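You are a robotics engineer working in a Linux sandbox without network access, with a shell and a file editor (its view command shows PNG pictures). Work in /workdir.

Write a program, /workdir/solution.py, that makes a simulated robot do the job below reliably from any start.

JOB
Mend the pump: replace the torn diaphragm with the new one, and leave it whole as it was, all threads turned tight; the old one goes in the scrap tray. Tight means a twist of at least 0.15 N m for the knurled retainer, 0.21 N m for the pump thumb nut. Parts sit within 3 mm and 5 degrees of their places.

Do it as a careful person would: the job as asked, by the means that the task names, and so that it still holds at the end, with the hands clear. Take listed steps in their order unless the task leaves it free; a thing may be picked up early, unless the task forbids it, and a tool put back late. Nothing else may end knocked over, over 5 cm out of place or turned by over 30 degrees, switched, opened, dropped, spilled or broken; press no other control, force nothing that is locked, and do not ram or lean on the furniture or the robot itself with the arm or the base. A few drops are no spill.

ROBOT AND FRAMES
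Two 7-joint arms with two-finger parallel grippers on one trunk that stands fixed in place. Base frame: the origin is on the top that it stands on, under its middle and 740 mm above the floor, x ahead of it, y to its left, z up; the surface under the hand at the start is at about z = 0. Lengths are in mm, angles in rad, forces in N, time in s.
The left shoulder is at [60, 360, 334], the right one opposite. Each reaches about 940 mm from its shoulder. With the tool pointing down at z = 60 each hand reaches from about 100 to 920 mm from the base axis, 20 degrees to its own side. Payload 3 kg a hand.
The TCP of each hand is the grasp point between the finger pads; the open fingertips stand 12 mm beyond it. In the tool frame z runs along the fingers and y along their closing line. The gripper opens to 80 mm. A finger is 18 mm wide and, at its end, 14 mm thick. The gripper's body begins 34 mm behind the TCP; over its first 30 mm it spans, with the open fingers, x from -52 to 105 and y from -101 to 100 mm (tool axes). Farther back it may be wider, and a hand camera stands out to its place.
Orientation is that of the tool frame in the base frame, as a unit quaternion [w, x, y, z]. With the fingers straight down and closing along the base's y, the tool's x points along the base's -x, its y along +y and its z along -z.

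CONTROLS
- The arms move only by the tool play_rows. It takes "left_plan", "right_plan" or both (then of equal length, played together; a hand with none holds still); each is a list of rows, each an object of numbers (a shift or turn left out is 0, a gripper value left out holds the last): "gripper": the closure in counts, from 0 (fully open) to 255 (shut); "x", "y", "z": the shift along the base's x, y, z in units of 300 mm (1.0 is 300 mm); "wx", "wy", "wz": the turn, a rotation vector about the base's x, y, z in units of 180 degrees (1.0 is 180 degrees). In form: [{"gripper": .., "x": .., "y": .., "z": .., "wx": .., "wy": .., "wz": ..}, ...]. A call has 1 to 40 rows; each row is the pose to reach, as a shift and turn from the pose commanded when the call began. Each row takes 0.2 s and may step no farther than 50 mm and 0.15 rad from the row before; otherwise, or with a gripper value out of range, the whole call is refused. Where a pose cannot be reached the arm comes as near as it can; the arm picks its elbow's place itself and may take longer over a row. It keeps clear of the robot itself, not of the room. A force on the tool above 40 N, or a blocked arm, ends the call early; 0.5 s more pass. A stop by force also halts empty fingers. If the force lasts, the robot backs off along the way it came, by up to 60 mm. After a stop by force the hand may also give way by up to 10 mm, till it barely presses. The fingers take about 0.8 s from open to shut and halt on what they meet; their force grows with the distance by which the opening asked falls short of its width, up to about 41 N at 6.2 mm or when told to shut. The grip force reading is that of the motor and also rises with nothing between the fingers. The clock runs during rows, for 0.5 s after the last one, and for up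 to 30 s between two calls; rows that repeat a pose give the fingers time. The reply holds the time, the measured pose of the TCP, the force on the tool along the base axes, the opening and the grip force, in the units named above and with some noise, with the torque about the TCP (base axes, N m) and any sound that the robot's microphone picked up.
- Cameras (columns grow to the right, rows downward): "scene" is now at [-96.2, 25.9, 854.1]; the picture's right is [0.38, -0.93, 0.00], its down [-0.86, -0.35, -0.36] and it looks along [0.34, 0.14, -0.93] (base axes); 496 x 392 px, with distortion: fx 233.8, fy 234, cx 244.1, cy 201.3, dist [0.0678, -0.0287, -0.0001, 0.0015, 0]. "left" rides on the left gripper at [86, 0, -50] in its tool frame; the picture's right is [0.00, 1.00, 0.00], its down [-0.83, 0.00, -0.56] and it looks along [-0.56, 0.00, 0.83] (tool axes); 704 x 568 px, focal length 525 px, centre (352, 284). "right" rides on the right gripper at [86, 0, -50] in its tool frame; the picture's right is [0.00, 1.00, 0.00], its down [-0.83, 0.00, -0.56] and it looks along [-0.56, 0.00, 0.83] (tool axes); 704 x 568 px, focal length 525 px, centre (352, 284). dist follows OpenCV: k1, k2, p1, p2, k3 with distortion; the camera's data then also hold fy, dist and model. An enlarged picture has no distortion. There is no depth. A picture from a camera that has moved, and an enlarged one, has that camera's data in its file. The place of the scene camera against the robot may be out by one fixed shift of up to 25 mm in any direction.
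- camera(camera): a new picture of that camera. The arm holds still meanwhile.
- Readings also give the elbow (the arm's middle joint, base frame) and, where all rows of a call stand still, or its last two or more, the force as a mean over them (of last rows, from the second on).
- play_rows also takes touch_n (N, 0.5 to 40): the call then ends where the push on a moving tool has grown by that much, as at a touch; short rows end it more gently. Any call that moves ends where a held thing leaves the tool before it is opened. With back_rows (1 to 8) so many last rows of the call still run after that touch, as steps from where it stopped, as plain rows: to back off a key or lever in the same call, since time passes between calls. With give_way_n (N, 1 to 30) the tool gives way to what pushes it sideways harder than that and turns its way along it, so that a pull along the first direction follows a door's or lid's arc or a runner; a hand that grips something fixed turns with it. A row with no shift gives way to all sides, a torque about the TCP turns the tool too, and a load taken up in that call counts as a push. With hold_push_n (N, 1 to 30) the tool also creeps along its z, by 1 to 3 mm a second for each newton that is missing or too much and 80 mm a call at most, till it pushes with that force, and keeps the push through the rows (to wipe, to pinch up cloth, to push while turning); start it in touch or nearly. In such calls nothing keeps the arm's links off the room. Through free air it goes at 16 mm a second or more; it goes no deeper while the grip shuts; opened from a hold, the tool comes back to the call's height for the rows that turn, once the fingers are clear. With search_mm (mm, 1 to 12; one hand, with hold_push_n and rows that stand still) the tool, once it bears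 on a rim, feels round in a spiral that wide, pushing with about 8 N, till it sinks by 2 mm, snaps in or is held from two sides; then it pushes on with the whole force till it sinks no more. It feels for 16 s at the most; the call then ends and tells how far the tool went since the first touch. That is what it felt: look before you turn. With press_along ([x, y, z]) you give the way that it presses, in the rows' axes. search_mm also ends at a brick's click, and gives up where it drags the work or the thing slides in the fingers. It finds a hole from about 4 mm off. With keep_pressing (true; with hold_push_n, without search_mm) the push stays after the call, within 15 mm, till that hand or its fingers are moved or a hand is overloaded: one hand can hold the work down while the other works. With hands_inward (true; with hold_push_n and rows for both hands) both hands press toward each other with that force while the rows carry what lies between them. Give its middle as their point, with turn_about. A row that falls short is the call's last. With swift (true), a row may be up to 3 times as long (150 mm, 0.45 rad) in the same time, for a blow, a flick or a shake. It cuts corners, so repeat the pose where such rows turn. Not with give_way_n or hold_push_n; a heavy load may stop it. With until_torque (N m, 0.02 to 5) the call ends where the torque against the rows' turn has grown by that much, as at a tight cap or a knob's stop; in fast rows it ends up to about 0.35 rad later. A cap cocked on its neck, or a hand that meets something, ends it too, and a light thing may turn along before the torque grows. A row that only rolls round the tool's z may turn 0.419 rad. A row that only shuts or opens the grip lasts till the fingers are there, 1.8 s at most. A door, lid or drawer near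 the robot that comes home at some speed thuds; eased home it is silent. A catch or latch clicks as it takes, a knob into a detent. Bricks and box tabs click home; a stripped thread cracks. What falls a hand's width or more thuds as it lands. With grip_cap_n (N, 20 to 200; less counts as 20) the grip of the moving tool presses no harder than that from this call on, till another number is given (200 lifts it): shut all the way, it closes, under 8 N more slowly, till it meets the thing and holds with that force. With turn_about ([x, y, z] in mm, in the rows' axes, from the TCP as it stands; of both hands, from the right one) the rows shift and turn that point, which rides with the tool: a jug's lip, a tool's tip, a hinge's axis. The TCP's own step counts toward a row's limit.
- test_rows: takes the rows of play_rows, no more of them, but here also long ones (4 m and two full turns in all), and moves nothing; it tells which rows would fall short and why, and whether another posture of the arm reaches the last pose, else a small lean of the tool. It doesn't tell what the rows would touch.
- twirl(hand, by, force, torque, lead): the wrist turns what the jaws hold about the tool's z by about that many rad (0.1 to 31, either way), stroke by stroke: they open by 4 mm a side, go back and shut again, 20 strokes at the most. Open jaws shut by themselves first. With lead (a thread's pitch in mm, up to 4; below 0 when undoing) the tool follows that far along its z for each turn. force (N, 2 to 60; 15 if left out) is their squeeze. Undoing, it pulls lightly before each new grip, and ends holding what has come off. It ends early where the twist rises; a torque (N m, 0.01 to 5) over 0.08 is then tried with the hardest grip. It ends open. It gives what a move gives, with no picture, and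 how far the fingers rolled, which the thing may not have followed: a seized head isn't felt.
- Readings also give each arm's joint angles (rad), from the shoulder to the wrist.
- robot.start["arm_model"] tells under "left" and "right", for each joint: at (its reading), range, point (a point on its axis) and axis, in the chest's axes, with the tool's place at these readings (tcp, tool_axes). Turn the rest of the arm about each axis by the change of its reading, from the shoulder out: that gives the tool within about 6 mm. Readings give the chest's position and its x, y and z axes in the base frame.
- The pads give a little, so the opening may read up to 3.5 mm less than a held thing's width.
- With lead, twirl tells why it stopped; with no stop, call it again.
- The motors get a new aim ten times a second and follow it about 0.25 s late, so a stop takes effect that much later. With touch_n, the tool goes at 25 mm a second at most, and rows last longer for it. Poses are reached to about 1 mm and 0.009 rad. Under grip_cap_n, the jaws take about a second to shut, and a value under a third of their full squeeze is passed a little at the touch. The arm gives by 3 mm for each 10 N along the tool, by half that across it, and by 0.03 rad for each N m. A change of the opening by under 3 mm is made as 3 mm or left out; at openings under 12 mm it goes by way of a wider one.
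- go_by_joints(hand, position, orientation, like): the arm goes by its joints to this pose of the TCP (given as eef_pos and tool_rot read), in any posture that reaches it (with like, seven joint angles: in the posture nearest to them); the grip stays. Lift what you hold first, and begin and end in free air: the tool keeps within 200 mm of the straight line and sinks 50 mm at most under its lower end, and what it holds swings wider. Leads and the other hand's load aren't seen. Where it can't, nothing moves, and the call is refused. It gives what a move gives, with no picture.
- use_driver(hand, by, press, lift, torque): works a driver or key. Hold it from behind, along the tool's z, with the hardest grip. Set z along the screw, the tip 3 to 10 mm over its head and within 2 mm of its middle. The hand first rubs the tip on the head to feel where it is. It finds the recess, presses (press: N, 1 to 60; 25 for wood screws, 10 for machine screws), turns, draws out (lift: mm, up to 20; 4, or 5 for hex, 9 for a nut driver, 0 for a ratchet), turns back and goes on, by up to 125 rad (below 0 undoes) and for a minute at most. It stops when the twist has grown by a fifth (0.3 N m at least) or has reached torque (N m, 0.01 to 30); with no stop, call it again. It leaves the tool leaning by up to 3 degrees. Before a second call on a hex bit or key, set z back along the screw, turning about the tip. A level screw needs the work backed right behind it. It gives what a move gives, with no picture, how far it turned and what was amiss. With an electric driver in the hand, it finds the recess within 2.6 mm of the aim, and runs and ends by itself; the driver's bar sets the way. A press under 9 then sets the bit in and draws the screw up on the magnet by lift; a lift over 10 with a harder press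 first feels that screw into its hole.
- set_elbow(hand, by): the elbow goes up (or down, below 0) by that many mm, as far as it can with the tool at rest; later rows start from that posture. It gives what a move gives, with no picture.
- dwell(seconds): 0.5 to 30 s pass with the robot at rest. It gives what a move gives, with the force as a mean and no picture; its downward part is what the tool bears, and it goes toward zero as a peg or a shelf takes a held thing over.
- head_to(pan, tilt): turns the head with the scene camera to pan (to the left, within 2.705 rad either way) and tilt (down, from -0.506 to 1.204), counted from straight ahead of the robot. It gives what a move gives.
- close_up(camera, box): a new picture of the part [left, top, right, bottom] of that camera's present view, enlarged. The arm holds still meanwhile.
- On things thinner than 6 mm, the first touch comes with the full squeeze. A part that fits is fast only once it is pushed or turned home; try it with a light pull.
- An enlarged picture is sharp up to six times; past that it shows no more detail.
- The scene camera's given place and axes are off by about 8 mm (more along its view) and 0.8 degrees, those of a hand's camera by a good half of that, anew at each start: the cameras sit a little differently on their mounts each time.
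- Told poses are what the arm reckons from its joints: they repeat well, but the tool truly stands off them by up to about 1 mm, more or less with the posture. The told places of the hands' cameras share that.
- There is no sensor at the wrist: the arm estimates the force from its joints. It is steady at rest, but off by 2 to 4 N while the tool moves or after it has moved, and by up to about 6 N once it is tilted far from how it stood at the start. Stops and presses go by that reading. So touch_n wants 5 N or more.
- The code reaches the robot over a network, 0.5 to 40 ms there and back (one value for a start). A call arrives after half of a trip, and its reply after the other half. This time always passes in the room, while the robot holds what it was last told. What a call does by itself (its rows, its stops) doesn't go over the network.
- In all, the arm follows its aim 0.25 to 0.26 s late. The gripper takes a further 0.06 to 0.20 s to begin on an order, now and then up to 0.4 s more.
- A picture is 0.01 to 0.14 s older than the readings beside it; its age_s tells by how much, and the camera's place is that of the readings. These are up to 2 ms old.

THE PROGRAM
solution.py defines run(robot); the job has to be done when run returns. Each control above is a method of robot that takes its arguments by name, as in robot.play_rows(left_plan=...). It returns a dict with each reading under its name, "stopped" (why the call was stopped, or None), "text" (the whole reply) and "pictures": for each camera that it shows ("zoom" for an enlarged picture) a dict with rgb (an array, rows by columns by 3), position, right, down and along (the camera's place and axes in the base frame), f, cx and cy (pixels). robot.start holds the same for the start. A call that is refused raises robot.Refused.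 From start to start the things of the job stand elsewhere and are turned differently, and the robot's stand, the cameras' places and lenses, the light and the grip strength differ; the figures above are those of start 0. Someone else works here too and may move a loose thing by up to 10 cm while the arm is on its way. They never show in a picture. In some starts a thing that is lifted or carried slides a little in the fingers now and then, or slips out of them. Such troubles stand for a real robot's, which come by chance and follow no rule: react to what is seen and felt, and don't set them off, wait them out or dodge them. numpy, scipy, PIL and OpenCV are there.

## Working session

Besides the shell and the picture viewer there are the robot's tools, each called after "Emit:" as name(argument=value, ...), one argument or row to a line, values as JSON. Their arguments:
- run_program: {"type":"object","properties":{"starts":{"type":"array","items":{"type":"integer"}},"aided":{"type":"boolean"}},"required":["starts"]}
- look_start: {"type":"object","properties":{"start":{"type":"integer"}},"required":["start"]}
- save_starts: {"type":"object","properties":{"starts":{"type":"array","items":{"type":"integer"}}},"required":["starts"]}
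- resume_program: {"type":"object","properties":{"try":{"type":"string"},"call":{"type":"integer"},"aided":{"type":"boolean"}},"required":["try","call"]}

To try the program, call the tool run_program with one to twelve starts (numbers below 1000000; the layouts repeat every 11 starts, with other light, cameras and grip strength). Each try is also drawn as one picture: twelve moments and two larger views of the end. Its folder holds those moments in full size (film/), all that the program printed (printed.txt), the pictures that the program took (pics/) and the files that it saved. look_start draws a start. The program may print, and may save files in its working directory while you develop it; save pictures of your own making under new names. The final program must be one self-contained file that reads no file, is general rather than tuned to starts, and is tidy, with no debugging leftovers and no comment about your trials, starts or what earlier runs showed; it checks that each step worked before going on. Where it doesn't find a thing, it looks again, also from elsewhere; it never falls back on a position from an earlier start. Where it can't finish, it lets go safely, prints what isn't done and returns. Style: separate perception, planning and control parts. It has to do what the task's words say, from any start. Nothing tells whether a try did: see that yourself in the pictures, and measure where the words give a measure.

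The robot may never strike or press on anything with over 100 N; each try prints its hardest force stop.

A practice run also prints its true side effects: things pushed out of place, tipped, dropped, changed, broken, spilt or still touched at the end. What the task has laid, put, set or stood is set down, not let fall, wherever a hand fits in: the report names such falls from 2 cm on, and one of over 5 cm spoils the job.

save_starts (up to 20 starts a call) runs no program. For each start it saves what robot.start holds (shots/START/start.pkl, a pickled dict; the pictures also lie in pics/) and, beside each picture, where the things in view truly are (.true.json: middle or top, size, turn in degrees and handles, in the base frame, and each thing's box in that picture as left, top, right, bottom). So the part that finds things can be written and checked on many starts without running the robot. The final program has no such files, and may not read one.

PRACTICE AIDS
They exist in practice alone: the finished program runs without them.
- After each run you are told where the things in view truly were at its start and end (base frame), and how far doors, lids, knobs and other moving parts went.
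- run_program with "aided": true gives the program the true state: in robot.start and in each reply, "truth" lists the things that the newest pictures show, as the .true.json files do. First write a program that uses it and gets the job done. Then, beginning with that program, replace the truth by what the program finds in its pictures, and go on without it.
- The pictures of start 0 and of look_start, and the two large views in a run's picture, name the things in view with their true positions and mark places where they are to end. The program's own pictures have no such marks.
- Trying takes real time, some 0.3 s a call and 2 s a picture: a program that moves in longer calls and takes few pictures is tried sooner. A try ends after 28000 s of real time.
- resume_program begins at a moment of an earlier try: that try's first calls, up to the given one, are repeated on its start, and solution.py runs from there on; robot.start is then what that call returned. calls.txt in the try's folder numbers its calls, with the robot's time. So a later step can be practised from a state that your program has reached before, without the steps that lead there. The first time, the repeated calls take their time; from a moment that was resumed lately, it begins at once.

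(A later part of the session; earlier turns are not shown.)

```bash
cd /workdir; ls; wc -l src/*; cat src/a_geom.py src/b_parts.py
```

```text
dev
pics
runs
shots
solution.py
src
start0
  140 src/a_geom.py
  239 src/b_parts.py
  413 src/c_percept.py
  217 src/d_plan.py
  315 src/e_control.py
  458 src/f_job.py
 1782 total
"""Replace the diaphragm of the pump and put the pump together again.

Lengths are in mm, angles in rad.  A pose is a 4 x 4 matrix, in the base frame unless said
otherwise.  The file runs from geometry and the parts' shapes through perception, planning and
control to the job itself.
"""
from contextlib import suppress
from dataclasses import dataclass
from functools import partial
from itertools import chain, islice, product, repeat

import cv2
import numpy as np
from scipy.spatial.transform import Rotation


class Trouble(Exception):
    """A step did not work."""


class Unreachable(Trouble):
    """A hand has no way to a pose."""


class Lost(Exception):
    """A step is past mending."""


# --------------------------------------------------------------------------------------------
# Geometry
# --------------------------------------------------------------------------------------------

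def frame(position=(0, 0, 0), rotation=(0, 0, 0)):
    """The pose with this position and this rotation vector."""
    pose = np.eye(4)
    pose[:3, :3] = cv2.Rodrigues(np.array(rotation, float))[0]
    pose[:3, 3] = position
    return pose


def level(xy, z=0.0, yaw=0.0):
    """The pose of a thing that stands level."""
    return frame((xy[0], xy[1], z), (0, 0, yaw))


def shifted(pose, shift):
    return frame(shift) @ pose


def raised(pose, by):
    return shifted(pose, (0, 0, by))


def turned(pose, by):
    return pose @ level((0, 0), 0, by)


def leaning(pose, by):
    return pose @ frame(rotation=(0, by, 0))


def at_height(pose, z):
    return raised(pose, z - pose[2, 3])


def carry(pose, points):
    """Points given in a pose's own frame, in the frame that holds the pose."""
    return np.asarray(points, float) @ pose[:3, :3].T + pose[:3, 3]


def inverse(pose):
    return np.linalg.inv(pose)


def turn_between(start, end, near=(0, 0, 0)):
    """The rotation vector that takes one pose's axes to the other's, the nearest to a given one."""
    turn = Rotation.from_matrix(end[:3, :3] @ start[:3, :3].T).as_rotvec()
    other_way = turn * (1 - 2 * np.pi / max(np.linalg.norm(turn), 1e-9))
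    return min(turn, other_way, key=lambda vector: distance(vector, near))


def place_of(pose):
    return pose[:2, 3].copy()


def yaw_of(pose):
    return float(np.arctan2(pose[1, 0] - pose[0, 1], pose[0, 0] + pose[1, 1]))


def lean_of(pose):
    """The rotation vector, in a pose's own axes, that is left once its yaw is taken out."""
    return turn_between(np.eye(4), level((0, 0), 0, -yaw_of(pose)) @ pose)


def tilt_of(pose):
    return float(np.arccos(np.clip(pose[2, 2], -1, 1)))


def angle_between(start, end):
    return float(np.linalg.norm(turn_between(start, end)))


def heading(yaw):
    return np.array([np.cos(yaw), np.sin(yaw)])


def bearing(vector):
    return float(np.arctan2(vector[1], vector[0]))


def distance(a, b):
    return float(np.linalg.norm(np.subtract(a, b)))


def wrapped(angle, around=0.0, period=2 * np.pi):
    """The equal angle that lies nearest to `around`."""
    return (angle - around + period / 2) % period - period / 2 + around


def lifted(outline, z):
    return np.c_[outline, np.full(len(outline), float(z))]


def box(x0, x1, y0, y1):
    return np.array([(x0, y0), (x1, y0), (x1, y1), (x0, y1)], float)


def circle(radius, x=0.0, y=0.0, corners=48):
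    angles = np.linspace(0, 2 * np.pi, corners, endpoint=False)
    return np.c_[x + radius * np.cos(angles), y + radius * np.sin(angles)]


def rounded(length, width, radius, facets=3):
    """A rectangle whose corners are rounded in a few facets."""
    signs = ((1, 1), (-1, 1), (-1, -1), (1, -1))
    return np.array([np.multiply(sign, (length / 2 - radius, width / 2 - radius))
                     + radius * heading((quarter + facet / facets) * np.pi / 2)
                     for quarter, sign in enumerate(signs) for facet in range(facets + 1)])


# --------------------------------------------------------------------------------------------
# The things of the job, each with its origin in the middle of its underside
# --------------------------------------------------------------------------------------------

@dataclass
class Solid:
    """An upright convex prism; without `edges` it only hides what lies behind it."""
    outline: np.ndarray
    foot: float
    top: float
    edges: bool = True

    def faces(self):
        sides = np.roll(self.outline, -1, 0) - self.outline
        normals = np.c_[sides[:, 1], -sides[:, 0], np.zeros(len(sides))]
        normals /= np.linalg.norm(normals, axis=1)[:, None]
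        limits = np.r_[(normals[:, :2] * self.outline).sum(1), self.top, -self.foot]
        return np.vstack([normals, (0, 0, 1), (0, 0, -1)]), limits

    def corners(self):
        return np.vstack([lifted(self.outline, z) for z in (self.foot, self.top)])

    def gaps(self, points):
        """How far the points lie outside, at the least."""
        normals, limits = self.faces()
        return (points @ normals.T - limits).max(-1)

    def hides(self, points, eye):
        """Which points cannot be seen from the eye because this solid is in between."""
        normals, limits = self.faces()
        room = limits - 0.15 - points @ normals.T
        speed = (eye - points) @ normals.T
        when = room / np.where(np.abs(speed) < 1e-9, 1e-9, speed)
        enters = np.where(speed < 0, when, 0).max(1)
        leaves = np.where(speed >= 0, when, 1).min(1)
        return enters < leaves


class Shape:
    """Solids, and flat outlines on them, sampled as points along their edges.

    The top of the first solid is the face by whose outline and colour the shape is known.
    """

    def __init__(self, solids, marks=()):
        self.solids, self.marks = list(solids), list(marks)
        lines = [(solid.outline, z) for solid in self.solids if solid.edges
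                 for z in (solid.top, solid.foot)] + self.marks
        samples = [self._sample(outline, z) for outline, z in lines]
        self.points, self.tangents = (np.vstack(part) for part in zip(*samples))
        self.top = self.solids[0].top
        rim = samples[0][0]
        self.face = (0.8 * rim + 0.2 * rim.mean(0))[::max(1, len(rim) // 24)]
        self.core = self.face - (0, 0, (self.top - self.solids[0].foot) / 2)

    @staticmethod
    def _sample(outline, z, spacing=2.0):
        sides = np.roll(outline, -1, 0) - outline
        lengths = np.linalg.norm(sides, axis=1)
        count = int(np.clip(lengths.sum() / spacing, 20, 160))
        along = (np.arange(count) + 0.5) * lengths.sum() / count
        side = np.searchsorted(np.cumsum(lengths), along)
        tangents = sides[side] / lengths[side, None]
        points = outline[side] + tangents * (along - (np.cumsum(lengths) - lengths)[side])[:, None]
        return lifted(points, z), lifted(tangents, 0.0)

    @staticmethod
    def joined(members):
        """One shape from several, each given with its shift and whether its edges count."""
        solids = [Solid(s.outline + shift[:2], s.foot + shift[2], s.top + shift[2], s.edges and edges)
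                  for shape, shift, edges in members for s in shape.solids]
        marks = [(outline + shift[:2], z + shift[2])
                 for shape, shift, edges in members if edges for outline, z in shape.marks]
        return Shape(solids, marks)

    def shown(self, points, eye):
        return ~np.any([solid.hides(points, eye) for solid in self.solids], axis=0)

    def gaps(self, points):
        return np.min([solid.gaps(points) for solid in self.solids], axis=0)


# Colours as ranges of log(red / green) and log(green / blue), counted from those of the table.
TABLE = ((-0.10, -0.16), (0.10, 0.16))
GREY = ((-0.40, -0.55), (-0.09, -0.12))
BEIGE = ((-0.30, -0.32), (-0.07, 0.00))
BROWN = ((-0.17, -0.30), (0.20, 0.15))
BLUE = ((-3.0, -3.0), (-0.20, -0.46))
GREEN = ((-3.0, -0.20), (-0.40, 3.0))
RED = ((0.25, -3.0), (3.0, 0.10))

STUD_X, STUD_TOP, SCREW_TOP = 44.0, 142.0, 90.0
TRAY_FLOOR, BOARD_TOP, SPARE_HEIGHT = 4.0, 8.0, 20.0
FINGERTIP = 12.0


@dataclass(eq=False)
class Thing:
    """`period` is the turn after which it looks the same: 0 if it is round.

    A hollow thing has `walls`, which a hand has to keep clear of instead of its shape.
    """
    name: str
    shape: Shape
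    colour: tuple
    period: float
    pose: np.ndarray = None
    walls: Shape = None

    def gaps(self, points):
        return (self.walls or self.shape).gaps(carry(inverse(self.pose), points))

    def holds(self, point):
        return self.shape.gaps(carry(inverse(self.pose), point)) < 0

    def shows(self, point, eye):
        """Whether a point can be seen past this thing."""
        point, eye = carry(inverse(self.pose), [point, eye])
        return (self.walls or self.shape).shown(point[None], eye)[0]


@dataclass
class Thread:
    """Of its `length` in turns, the part is screwed on by `turns`.

    `sweep` is the turn that the hand has room for, `torque` what counts as tight (N m).
    """
    pitch: float
    length: float
    turns: float
    sweep: float
    torque: float


@dataclass(eq=False)
class Part(Thing):
    """A part of the pump.

    `seat` is its pose on the pump, turned as the hand has to hold it; `pin` is the height of
    the stud or screw that it goes over; `grip` is the TCP's height over its underside, and
    `lowest` the least height of the TCP at which the hand clears the pump.  A part may be laid
    on another one, its `stand`: that saves room, and the fingers get well round a thin part.
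    """
    width: float = 0.0
    grip: float = 0.0
    seat: np.ndarray = None
    pin: float = STUD_TOP
    lowest: float = 99.0
    reversible: bool = True
    thread: Thread = None
    stand: Thing = None


def plate(width, height, marks=()):
    holes = [circle(4.5, x) for x in (-STUD_X, STUD_X)]
    return Shape([Solid(rounded(112, width, 12), 0, height)],
                 [(outline, height) for outline in holes + list(marks)])


def ring(radius, bore, height):
    return Shape([Solid(circle(radius), 0, height)], [(circle(bore), z) for z in (0, height)])


def make_nut(x):
    shape = Shape([Solid(circle(14.2), 6, 17), Solid(circle(8), 0, 6)], [(circle(4.2), z) for z in (0, 17)])
    return Part("thumb nut", shape, GREY, 0, width=28, grip=15, reversible=False,
                seat=level((x, 0), 131, 1.5), thread=Thread(1.25, 6.4, 6.4, 3.0, 0.21))


def make_plates():
    """The plates from the top one down."""
    block = plate(50, 20)
    barbs = [(box(x - 3.3, x + 3.3, -45, -31), 10) for x in (-17.5, 17.5)]
    block = Shape(block.solids + [Solid(box(-23, 23, -45, -25), 5, 9.5, False)], block.marks + barbs)
    gasket = plate(56, 4, [circle(12, x) for x in (-17, 17)])
    valve = plate(48, 9, [circle(8, x) for x in (-17, 17)])
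    chamber = plate(56, 16, [circle(19)])
    plates = [Part("pump head", block, BLUE, 2 * np.pi, width=50, grip=14, seat=level((0, 0), 111)),
              Part("head gasket", gasket, GREEN, np.pi, width=55, grip=5, seat=level((0, 0), 107)),
              Part("valve plate", valve, BEIGE, np.pi, width=48, grip=13.3, seat=level((0, 0), 98)),
              Part("chamber plate", chamber, GREY, np.pi, width=56, grip=17, seat=level((0, 0), 82))]
    for stand, part in zip(plates, plates[1:]):
        part.stand = stand
    return plates


def make_retainer():
    return Part("retainer", ring(13.15, 3.2, 13), GREY, 0, width=26, grip=15,
                seat=level((0, 0), 82, 0.75), pin=SCREW_TOP, thread=Thread(0.8, 6.6, 6.6, 1.5, 0.15))


def make_diaphragm(name, colour, stand):
    return Part(name, ring(26, 3.6, 4), colour, 0, width=50.5, grip=7,
                seat=level((0, 0), 78, 0.62), pin=SCREW_TOP, lowest=85, stand=stand)


def make_tray():
    sides = [box(-65, 65, a, b) for a, b in ((-65, -61), (61, 65))]
    sides += [box(a, b, -65, 65) for a, b in ((-65, -61), (61, 65))]
    walls = Shape([Solid(box(-65, 65, -65, 65), 0, TRAY_FLOOR)] + [Solid(side, 0, 35) for side in sides])
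    return Thing("scrap tray", Shape([Solid(rounded(130, 130, 10), 0, 35)]), RED, np.pi / 2, walls=walls)


class Pump(Thing):
    """The pump's body with the parts that are on it; x points from the stack to the motor."""
    BASE = box(-65, 155, -55, 55)
    TAIL = np.array([-61.0, 0.0, 0.0])
    MOTOR_GRIP, MOTOR_WIDTH = level((125, 0), 38), 54.6
    NOOKS = [(0, 0, 110), (100, 45, 18), (100, -45, 18), (95, 0, 75), (10, 50, 18), (10, -50, 18), (-75, 0, 12)]
    BODY = Shape([Solid(BASE, 0, 6),
                  Solid(box(-58, 58, -32, 32), 6, 66, False),
                  Solid(box(58, 146, -27, 27), 12, 65, False),
                  Solid(circle(22), 66, 78),
                  Solid(circle(2.5, corners=12), 78, SCREW_TOP, False)]
                 + [Solid(circle(4, x, corners=12), 66, STUD_TOP - 1, False)
                    for x in (-STUD_X, STUD_X)],
                 [(circle(3.15, x), STUD_TOP) for x in (-STUD_X, STUD_X)])

    def __init__(self, parts):
        super().__init__("pump", self.BODY, GREY, 2 * np.pi)
        self.assemble(parts)

    def seat_of(self, part):
        return self.pose @ part.seat

    def without(self, part):
        return [other for other in self.parts if other is not part]

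    def assemble(self, parts):
        self.parts = list(parts)
        plates = sorted((p for p in self.parts if p.period), key=lambda p: -p.seat[2, 3])
        rings = [part for part in self.parts if not part.period]
        self.colour = plates[0].colour if plates else (BLUE[0], GREY[1])
        members = [(part.shape, part.seat[:3, 3], part is plates[0]) for part in plates]
        members.append((self.BODY, np.zeros(3), True))
        members += [(part.shape, part.seat[:3, 3], True) for part in rings]
        self.shape = Shape.joined(members)
```

```bash
cd /workdir; cat src/c_percept.py
```

```text
# --------------------------------------------------------------------------------------------
# Perception
#
# Things are found by fitting their edges to a picture of a hand camera.  A hand's frame has its
# origin at the TCP, z from the fingertips toward the wrist and x toward the camera.
# --------------------------------------------------------------------------------------------

def chroma(rgb):
    logs = np.log(rgb + 4)
    return logs[..., :2] - logs[..., 1:]


class Eye:
    """A hand camera.  `mount` is how it sits against its told place, good to `error` mm."""

    def __init__(self):
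        self.mount, self.error = np.eye(4), 5.0
        self.table = None

    def learn_table(self, views):
        """Take the commonest warm colour in the pictures for that of the table."""
        colours = np.vstack([chroma(view.rgb[::4, ::4]).reshape(-1, 2) for view in views])
        colours = colours[(colours > (0.05, 0.1)).all(1)]
        self.table = np.median(colours, 0)
        for _ in range(3):
            self.table = np.median(colours[(np.abs(colours - self.table) < (0.06, 0.1)).all(1)], 0)

    def has(self, colour, rgb):
        relative = chroma(rgb) - self.table
        return ((relative > colour[0]) & (relative < colour[1])).all(-1)


class View:
    """One picture of a hand camera, with the hand's pose and opening at that time."""

    def __init__(self, picture, eye, hand, opening):
        self.eye, self.hand = eye, hand
        self.rgb = cv2.GaussianBlur(np.asarray(picture["rgb"], np.float32), (0, 0), 0.9)
        self.focal = picture["f"]
        self.centre = np.array([picture["cx"], picture["cy"]]) - 0.5
        axes = np.c_[picture["right"], picture["down"], picture["along"]]
        self.told = frame(picture["position"], Rotation.from_matrix(axes).as_rotvec())
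        self.open = np.zeros(self.rgb.shape[:2], np.uint8)
        self.open[3:-3, 3:-3] = 1
        slack = eye.error
        finger = lifted(box(-9 - slack, 9 + slack, -1 - slack, 15 + slack), 0) + (0, opening / 2, 0)
        finger = np.vstack([finger + (0, 0, -9.5 - slack), finger + (0, 0, 25)])
        for side in (1, -1):
            self.paint(self.open, carry(hand, finger * (1, side, 1)), 0)

    @property
    def camera(self):
        return self.told @ self.eye.mount

    def paint(self, image, points, value, grown=0):
        """Fill the outline of a convex body's corners in an image."""
        hull = cv2.convexHull(self.project(points).round().astype(np.int32))
        cv2.fillConvexPoly(image, hull, value)
        cv2.polylines(image, [hull], True, value, 2 * grown + 1)

    def cover(self, shape, pose):
        """Leave out what a shape hides."""
        for solid in shape.solids:
            self.paint(self.open, carry(pose, solid.corners()), 0, grown=6)

    def project(self, points):
        local = carry(inverse(self.camera), points)
        return self.centre + self.focal * local[..., :2] / np.maximum(local[..., 2:], 1.0)

    @staticmethod
    def sample(image, pixels):
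        grid = np.atleast_2d(pixels[..., 0]), np.atleast_2d(pixels[..., 1])
        values = cv2.remap(image, *(g.astype(np.float32) for g in grid), cv2.INTER_LINEAR)
        return values.reshape(pixels.shape[:-1] + image.shape[2:])

    def shows(self, pixels):
        return self.sample(self.open, pixels) > 0

    def pixels_per_mm(self, point):
        return self.focal / distance(point, self.camera[:3, 3])

    def visible(self, shape, pose, points):
        """Which of a shape's points this picture can show."""
        eye = carry(inverse(pose), self.camera[:3, 3])
        return shape.shown(points, eye) & self.shows(self.project(carry(pose, points)))

    def coloured(self, colour, points):
        """The share of some points that have a colour."""
        return self.eye.has(colour, self.sample(self.rgb, self.project(points))).mean() if len(points) else 0


@dataclass
class Match:
    """Edge points of a shape, each with the line in a picture on which it was found."""
    view: View
    points: np.ndarray
    normals: np.ndarray
    offsets: np.ndarray
    expected: int

    def errors(self, pose):
        return (self.view.project(carry(pose, self.points)) * self.normals).sum(1) - self.offsets


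@dataclass
class Sighting:
    """Where a shape was seen; `support` is the share of its edges that the pictures bear out."""
    pose: np.ndarray
    support: float
    matches: list


def match_edges(view, shape, pose, reach):
    """Look across each edge of the shape, up to `reach` pixels, for an edge in the picture."""
    seen = view.visible(shape, pose, shape.points)
    points, tangents = shape.points[seen], shape.tangents[seen]
    if len(points) < 12:
        return Match(view, np.zeros((0, 3)), np.zeros((0, 2)), np.zeros(0), 1)
    pixels = view.project(carry(pose, points))
    along = view.project(carry(pose, points + 0.1 * tangents)) - pixels
    along /= np.linalg.norm(along, axis=1)[:, None] + 1e-9
    normals = np.c_[along[:, 1], -along[:, 0]]
    steps = np.arange(-np.ceil(reach) - 1.5, np.ceil(reach) + 1.6, 0.5)
    line = pixels[:, None] + steps[None, :, None] * normals[:, None]
    profile = np.mean([view.sample(view.rgb, line + k * along[:, None])
                       for k in (-2, -1, 0, 1, 2)], 0)
    profile /= profile.mean(1, keepdims=True) + 16
    slope = np.linalg.norm(profile[:, 2:] - profile[:, :-2], axis=2)
    before, here, after, steps = slope[:, :-2], slope[:, 1:-1], slope[:, 2:], steps[2:-2]
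    peak = (here >= before) & (here > after) & (here > 0.035)
    worth = peak * np.sqrt(here) * np.exp(-(steps / reach) ** 2)
    rows, best = np.arange(len(points)), worth.argmax(1)
    before, here, after = before[rows, best], here[rows, best], after[rows, best]
    shift = steps[best] + 0.25 * (after - before) / np.maximum(2 * here - before - after, 1e-6)
    found = peak[rows, best] & view.shows(pixels + shift[:, None] * normals)
    offsets = (pixels * normals).sum(1) + shift
    return Match(view, points[found], normals[found], offsets[found], len(points))


def adjust(errors, values, spread, tolerance):
    """Robust least squares for values that are about zero within `spread`; 0 holds one fixed."""
    spread = np.array(spread, float)
    basis = np.diag(spread)[spread > 0]
    x = values[spread > 0] / spread[spread > 0]
    for _ in range(3):
        now = errors(x @ basis)
        jacobian = np.array([errors((x + 1e-3 * e) @ basis) - now for e in np.eye(len(x))]).T / 1e-3
        weights = 0.1 / (1 + (now / tolerance) ** 2) ** 2
        x = x - np.linalg.solve(jacobian.T @ (weights[:, None] * jacobian) + np.eye(len(x)),
                                jacobian.T @ (weights * now) + x)
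    return x @ basis


def fit(views, shape, guess, spread, slack):
    """Move a shape that lies within `slack` mm of its pictures onto them.

    `spread` tells how far it may shift along, and turn about, its own axes.
    """
    scale = np.mean([view.pixels_per_mm(carry(guess, (0, 0, shape.top))) for view in views])
    tolerance = max(1.0, 0.25 * scale)

    def errors(x):
        return np.concatenate([match.errors(guess @ frame(x[:3], x[3:])) for match in matches])

    change, pose = np.zeros(6), guess
    for reach in np.geomspace(max(2 * tolerance, slack * scale), 1.5 * tolerance, 5):
        matches = [match_edges(view, shape, pose, reach) for view in views]
        if len(errors(change)) < 12:
            return Sighting(guess, 0.0, matches)
        change = adjust(errors, change, spread, reach / 2)
        pose = guess @ frame(change[:3], change[3:])
    near = np.abs(errors(change)) < tolerance
    return Sighting(pose, near.sum() / sum(match.expected for match in matches), matches)


def best_of(sightings):
    return max(filter(None, sightings), key=lambda sighting: sighting.support, default=None)


def credible(view, thing, sighting):
    face = thing.shape.face[view.visible(thing.shape, sighting.pose, thing.shape.face)]
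    if sighting.support >= 0.45 and view.coloured(thing.colour, carry(sighting.pose, face)) >= 0.6:
        return sighting
    return None


def confirm(view, thing, guess, slack=2.5):
    """The thing if it stands level at about this pose, else None."""
    spread = (4, 4, 0.7 * view.eye.error, 0, 0, 0.06 if thing.period else 0)
    return credible(view, thing, fit([view], thing.shape, guess, spread, slack))


def plan_fields(view, thing, centre, half, cell):
    """Edge strength in eight directions, and the thing's colour, on a level square of cells."""
    ticks = np.arange(-half, half + 1) * cell
    x, y = np.meshgrid(centre[0] + ticks, centre[1] + ticks)
    pixels = view.project(np.dstack([x, y, np.full_like(x, centre[2])]))
    blur = max(0.3, 0.4 * cell * view.pixels_per_mm(centre))
    plan = view.sample(cv2.GaussianBlur(view.rgb, (0, 0), blur), pixels)
    shown = cv2.erode(view.shows(pixels).astype(np.uint8), np.ones((3, 3)))
    dx, dy = (cv2.Sobel(np.log(plan + 16), cv2.CV_32F, *d, scale=0.125) for d in ((1, 0), (0, 1)))
    cos2, sin2 = (dx * dx - dy * dy).sum(2), 2 * (dx * dy).sum(2)
    strength = shown * np.hypot(cos2, sin2) / (np.hypot(cos2, sin2) + 0.06 ** 2)
    angle = np.arctan2(sin2, cos2) / 2
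    edges = [cv2.GaussianBlur(strength * np.cos(angle - k * np.pi / 8) ** 8, (0, 0), 0.8)
             for k in range(8)]
    return np.array(edges + [shown * view.eye.has(thing.colour, plan)], np.float32)


def template(view, shape, pose, centre, whole):
    """Edge points, their directions (0 to 7) and inner points, as they fall on a level plane.

    Only the face, not the `whole` shape, keeps its look when it is slid far.
    """
    def flat(points):
        rays = carry(pose, points) - eye
        return (eye + rays * (centre[2] - eye[2]) / rays[:, 2:] - centre)[:, :2]

    eye = view.camera[:3, 3]
    chosen = (shape.shown(shape.points, carry(inverse(pose), eye)) if whole
              else shape.points[:, 2] == shape.top)
    chosen = np.flatnonzero(chosen)[::max(1, chosen.sum() // (140 if whole else 70))]
    spots = flat(shape.points[chosen])
    along = flat(shape.points[chosen] + shape.tangents[chosen]) - spots
    directions = np.round(np.arctan2(along[:, 0], -along[:, 1]) * 8 / np.pi).astype(int) % 8
    return spots, directions, flat(shape.core if whole else shape.face)


def scan(views, thing, poses, centre, radius, rises=(0,), whole=True, allowed=None):
    """Slide a thing over the pictures from each of some poses that lie about a centre.

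    Gives the best place for each pose as a sighting, the likeliest first.
    """
    cell = 2.0 if thing.period and not whole else 1.25
    templates = [[template(view, thing.shape, pose, centre, whole) for view in views] for pose in poses]
    span = int(radius / cell)
    margin = int(max(np.abs(spots).max() for each in templates for spots, _, _ in each) / cell) + 6
    fields = [np.stack([plan_fields(view, thing, centre + (0, 0, rise), span + margin, cell)
                        for rise in rises], 1) for view in views]
    ticks = np.arange(-span, span + 1) * cell
    shifts = np.stack(np.meshgrid(rises, ticks, ticks, indexing="ij")[::-1], -1)
    weights = allowed(centre + shifts[0]) if allowed else 1.0

    def mean_over(field, layers, spots):
        corners = np.round(spots / cell).astype(int) + margin
        return sum(field[layer, :, j:j + len(ticks), i:i + len(ticks)]
                   for layer, (i, j) in zip(layers, corners)) / len(spots)

    found = []
    for pose, each in zip(poses, templates):
        score = weights * sum(mean_over(field, directions, spots) * (0.2 + mean_over(field, repeat(8), inner))
                              for field, (spots, directions, inner) in zip(fields, each))
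        best = np.unravel_index(score.argmax(), score.shape)
        found.append(Sighting(shifted(pose, shifts[best]), score[best] / len(views), []))
    return sorted(found, key=lambda sighting: -sighting.support)


def seek_near(view, thing, guess, radius=12.0):
    """The thing if it stands level within `radius` of this pose and is turned alike."""
    poses = [turned(guess, turn) for turn in (np.linspace(-0.07, 0.07, 5) if thing.period else [0])]
    centre = carry(guess, (0, 0, thing.shape.top))
    rises = (0, 4, -4) if view.eye.error > 2 else (0,)
    starts = [start.pose for rise in rises
              for start in scan([view], thing, poses, centre, radius, [rise])[:6 // len(rises)]]
    sighting = best_of(confirm(view, thing, start) for start in [guess] + starts)
    if sighting:
        ray = carry(sighting.pose, (0, 0, thing.shape.top)) - view.camera[:3, 3]
        sighting.pose = shifted(sighting.pose, ray * (guess[2, 3] - sighting.pose[2, 3]) / ray[2])
    return sighting


def hints(view, thing, guess, radius, allowed=None):
    """Level poses within `radius` of a guess at which the picture looks like the thing's face."""
    period = min(thing.period, np.pi)
    poses = [turned(guess, turn) for turn in (np.arange(-period / 2, period / 2, 0.07) if period else [0])]
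    return scan([view], thing, poses, carry(guess, (0, 0, thing.shape.top)), radius, [0], False, allowed)


def seek(view, thing, guess, radius):
    """The thing if it stands level within `radius` of the guess."""
    flips = (0, np.pi) if thing.period > np.pi else (0,)
    return best_of(seek_near(view, thing, turned(hint.pose, flip))
                   for hint in hints(view, thing, guess, radius)[:2] for flip in flips)


def attitudes(part):
    """The ways in which a part may be turned after a fall."""
    if part.period:
        tips = ((0, 0, 0), (0.5, 0, 0), (-0.5, 0, 0), (0, 0.3, 0), (0, -0.3, 0))
        yaws = yaw_of(part.pose) + np.arange(-part.period / 2, part.period / 2, 0.08)
        return [level((0, 0), 0, yaw) @ frame(rotation=tip) for yaw, tip in product(yaws, tips)]
    return [leaning(level((0, 0), 0, yaw), tilt)
            for tilt in np.pi / 10 * np.arange(6 if part.reversible else 11)
            for yaw in np.linspace(0, 2 * np.pi, 1 + int(19 * np.sin(tilt)), endpoint=False)]


def squared(part, pose):
    """A fitted pose without a needless tilt; a round part has its y axis level."""
    tilt = tilt_of(pose)
    if np.sin(tilt) < (0.05 if part.period else 0.1):
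        yaw, tilt = yaw_of(pose if part.period else part.pose), np.pi * round(tilt / np.pi)
    elif part.period:
        return pose
    else:
        yaw = bearing(pose[:2, 2])
    return leaning(frame(pose[:3, 3], (0, 0, yaw)), tilt)


def seek_fallen(views, part, place, things):
    """A part if it lies near a place in any attitude, borne by the table or by known things."""
    def plausibility(sighting):
        edges, core = (carry(sighting.pose, points) for points in (shape.points, shape.core))
        gap = min([edges[:, 2].min()] + [thing.gaps(edges).min() for thing in things])
        buried = max([(thing.gaps(core) < -1).mean() for thing in things])
        tint = np.mean([view.coloured(part.colour, core) for view in views])
        return sighting.support * (0.7 + 0.3 * tint) - 0.02 * min(abs(gap), 6) - buried

    shape, centre = part.shape, np.array([*place[:2], 4.0])
    column = centre + np.outer(np.arange(0, 170, 6), (0, 0, 1))
    rises = column[np.min([column[:, 2]] + [thing.gaps(column) for thing in things], 0) < 45, 2] - centre[2]
    poses = [frame(centre) @ attitude @ frame((0, 0, -shape.top / 2)) for attitude in attitudes(part)]
    spread = (3, 3, 3, 0.15, 0.15, 0.08 if part.period else 0)
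    sightings = [fit(views, shape, start.pose, spread, 3.0)
                 for start in scan(views, part, poses, centre, 45, rises)[:24]]
    best = max(sightings, key=plausibility)
    return Sighting(squared(part, best.pose), plausibility(best), best.matches)


def on_pump(view, pump, part, seated):
    """Whether a part is on its pins and, if that is asked, down on its seat."""
    seat = pump.seat_of(part)
    rises = (0, 3, 6, 9) if part.thread and not seated else (0,)
    sighting = best_of(seek_near(view, part, raised(seat, rise)) for rise in rises)
    return bool(sighting) and distance(place_of(sighting.pose), place_of(seat)) < (1.8 if seated else 5)


def in_hand(view, plate, hold):
    """The pose of a held plate in the hand's frame, or None if it is not about as expected."""
    spread = (1.5, 0.7, 3, 0.01, 0.05, 0.01)
    sighting = best_of(credible(view, plate, fit([view], plate.shape, view.hand @ raised(hold, -slide),
                                                 spread, 2.0)) for slide in (0, 3, 6, 9))
    return inverse(view.hand) @ sighting.pose if sighting else None


def calibrate(sightings, thing, height):
    """Find how a camera sits from several views of a thing that stands level at a known height.

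    Gives the thing's pose.
    """
    matches = [match for sighting in sightings for match in sighting.matches]
    views = [match.view for match in matches]
    eye, guess = views[0].eye, at_height(sightings[0].pose, height)
    spread = (20, 20, 0, 0, 0, 0.1 if thing.period else 0, 3, 3, 9, 0.006, 0.006, 0.006)
    values, pose = np.zeros(12), guess
    for tolerance in (300, 10, 1.5, 1.0, 0.8):
        if tolerance <= 1:
            matches = [match_edges(view, thing.shape, pose, 2.5) for view in views]

        def errors(x):
            eye.mount = frame(x[6:9], x[9:])
            return np.concatenate([match.errors(guess @ frame(x[:3], x[3:6])) for match in matches])

        values = adjust(errors, values, spread, tolerance)
        pose, eye.mount = guess @ frame(values[:3], values[3:6]), frame(values[6:9], values[9:])
    eye.error = 0.8 if len(views) > 1 else 3.0
    return pose


def first_sight(view, thing, guess, radius):
    """Find a thing with a camera that may sit far off along its view, and make up for that."""
    sightings = []
    for depth in (24, -24, 12, -12, 0):
        view.eye.mount = frame((0, 0, depth))
        sightings.append(seek(view, thing, guess, radius))
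    sighting = best_of(sightings)
    if sighting:
        sighting.pose = calibrate([sighting], thing, guess[2, 3])
    return sighting


class Floor:
    """Where the table is bare, apart from some known things, which are given as (shape, pose).

    Whatever else stands on it, or is hidden, counts as `TALLEST` high.
    """
    TALLEST, WALLS = 280.0, np.array([740.0, 875.0])
    CELL, CORNER = 2.5, np.array([-100.0, -600.0])

    def __init__(self, views, known):
        cells = np.dstack(np.meshgrid(np.arange(400), np.arange(480))) * self.CELL + self.CORNER
        ground = np.dstack([cells, np.zeros(cells.shape[:2])])
        bare = np.zeros(cells.shape[:2], np.uint8)
        for view in views:
            bare |= view.sample(self._bare(view, known), view.project(ground))
        bare = cv2.morphologyEx(bare, cv2.MORPH_OPEN, np.ones((5, 5)))
        inside, outside = (cv2.distanceTransform(m, cv2.DIST_L2, 5) for m in (bare, 1 - bare))
        self.map = self.CELL * np.clip(inside - outside, -100, 100)

    @staticmethod
    def _bare(view, known):
        bare = view.eye.has(TABLE, cv2.GaussianBlur(view.rgb, (0, 0), 1.5)).astype(np.uint8)
        for shape, pose in known:
            for solid in shape.solids:
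                view.paint(bare, carry(pose, solid.corners()), 1, grown=12)
        return cv2.morphologyEx(bare, cv2.MORPH_CLOSE, np.ones((7, 7))) & view.open

    def gaps(self, points):
        """How far each point is from the walls and from everything unknown."""
        beside = View.sample(self.map, (points[..., :2] - self.CORNER) / self.CELL)
        return np.minimum(np.maximum(beside, points[..., 2] - self.TALLEST),
                          (self.WALLS - points[..., :2]).min(-1))
```

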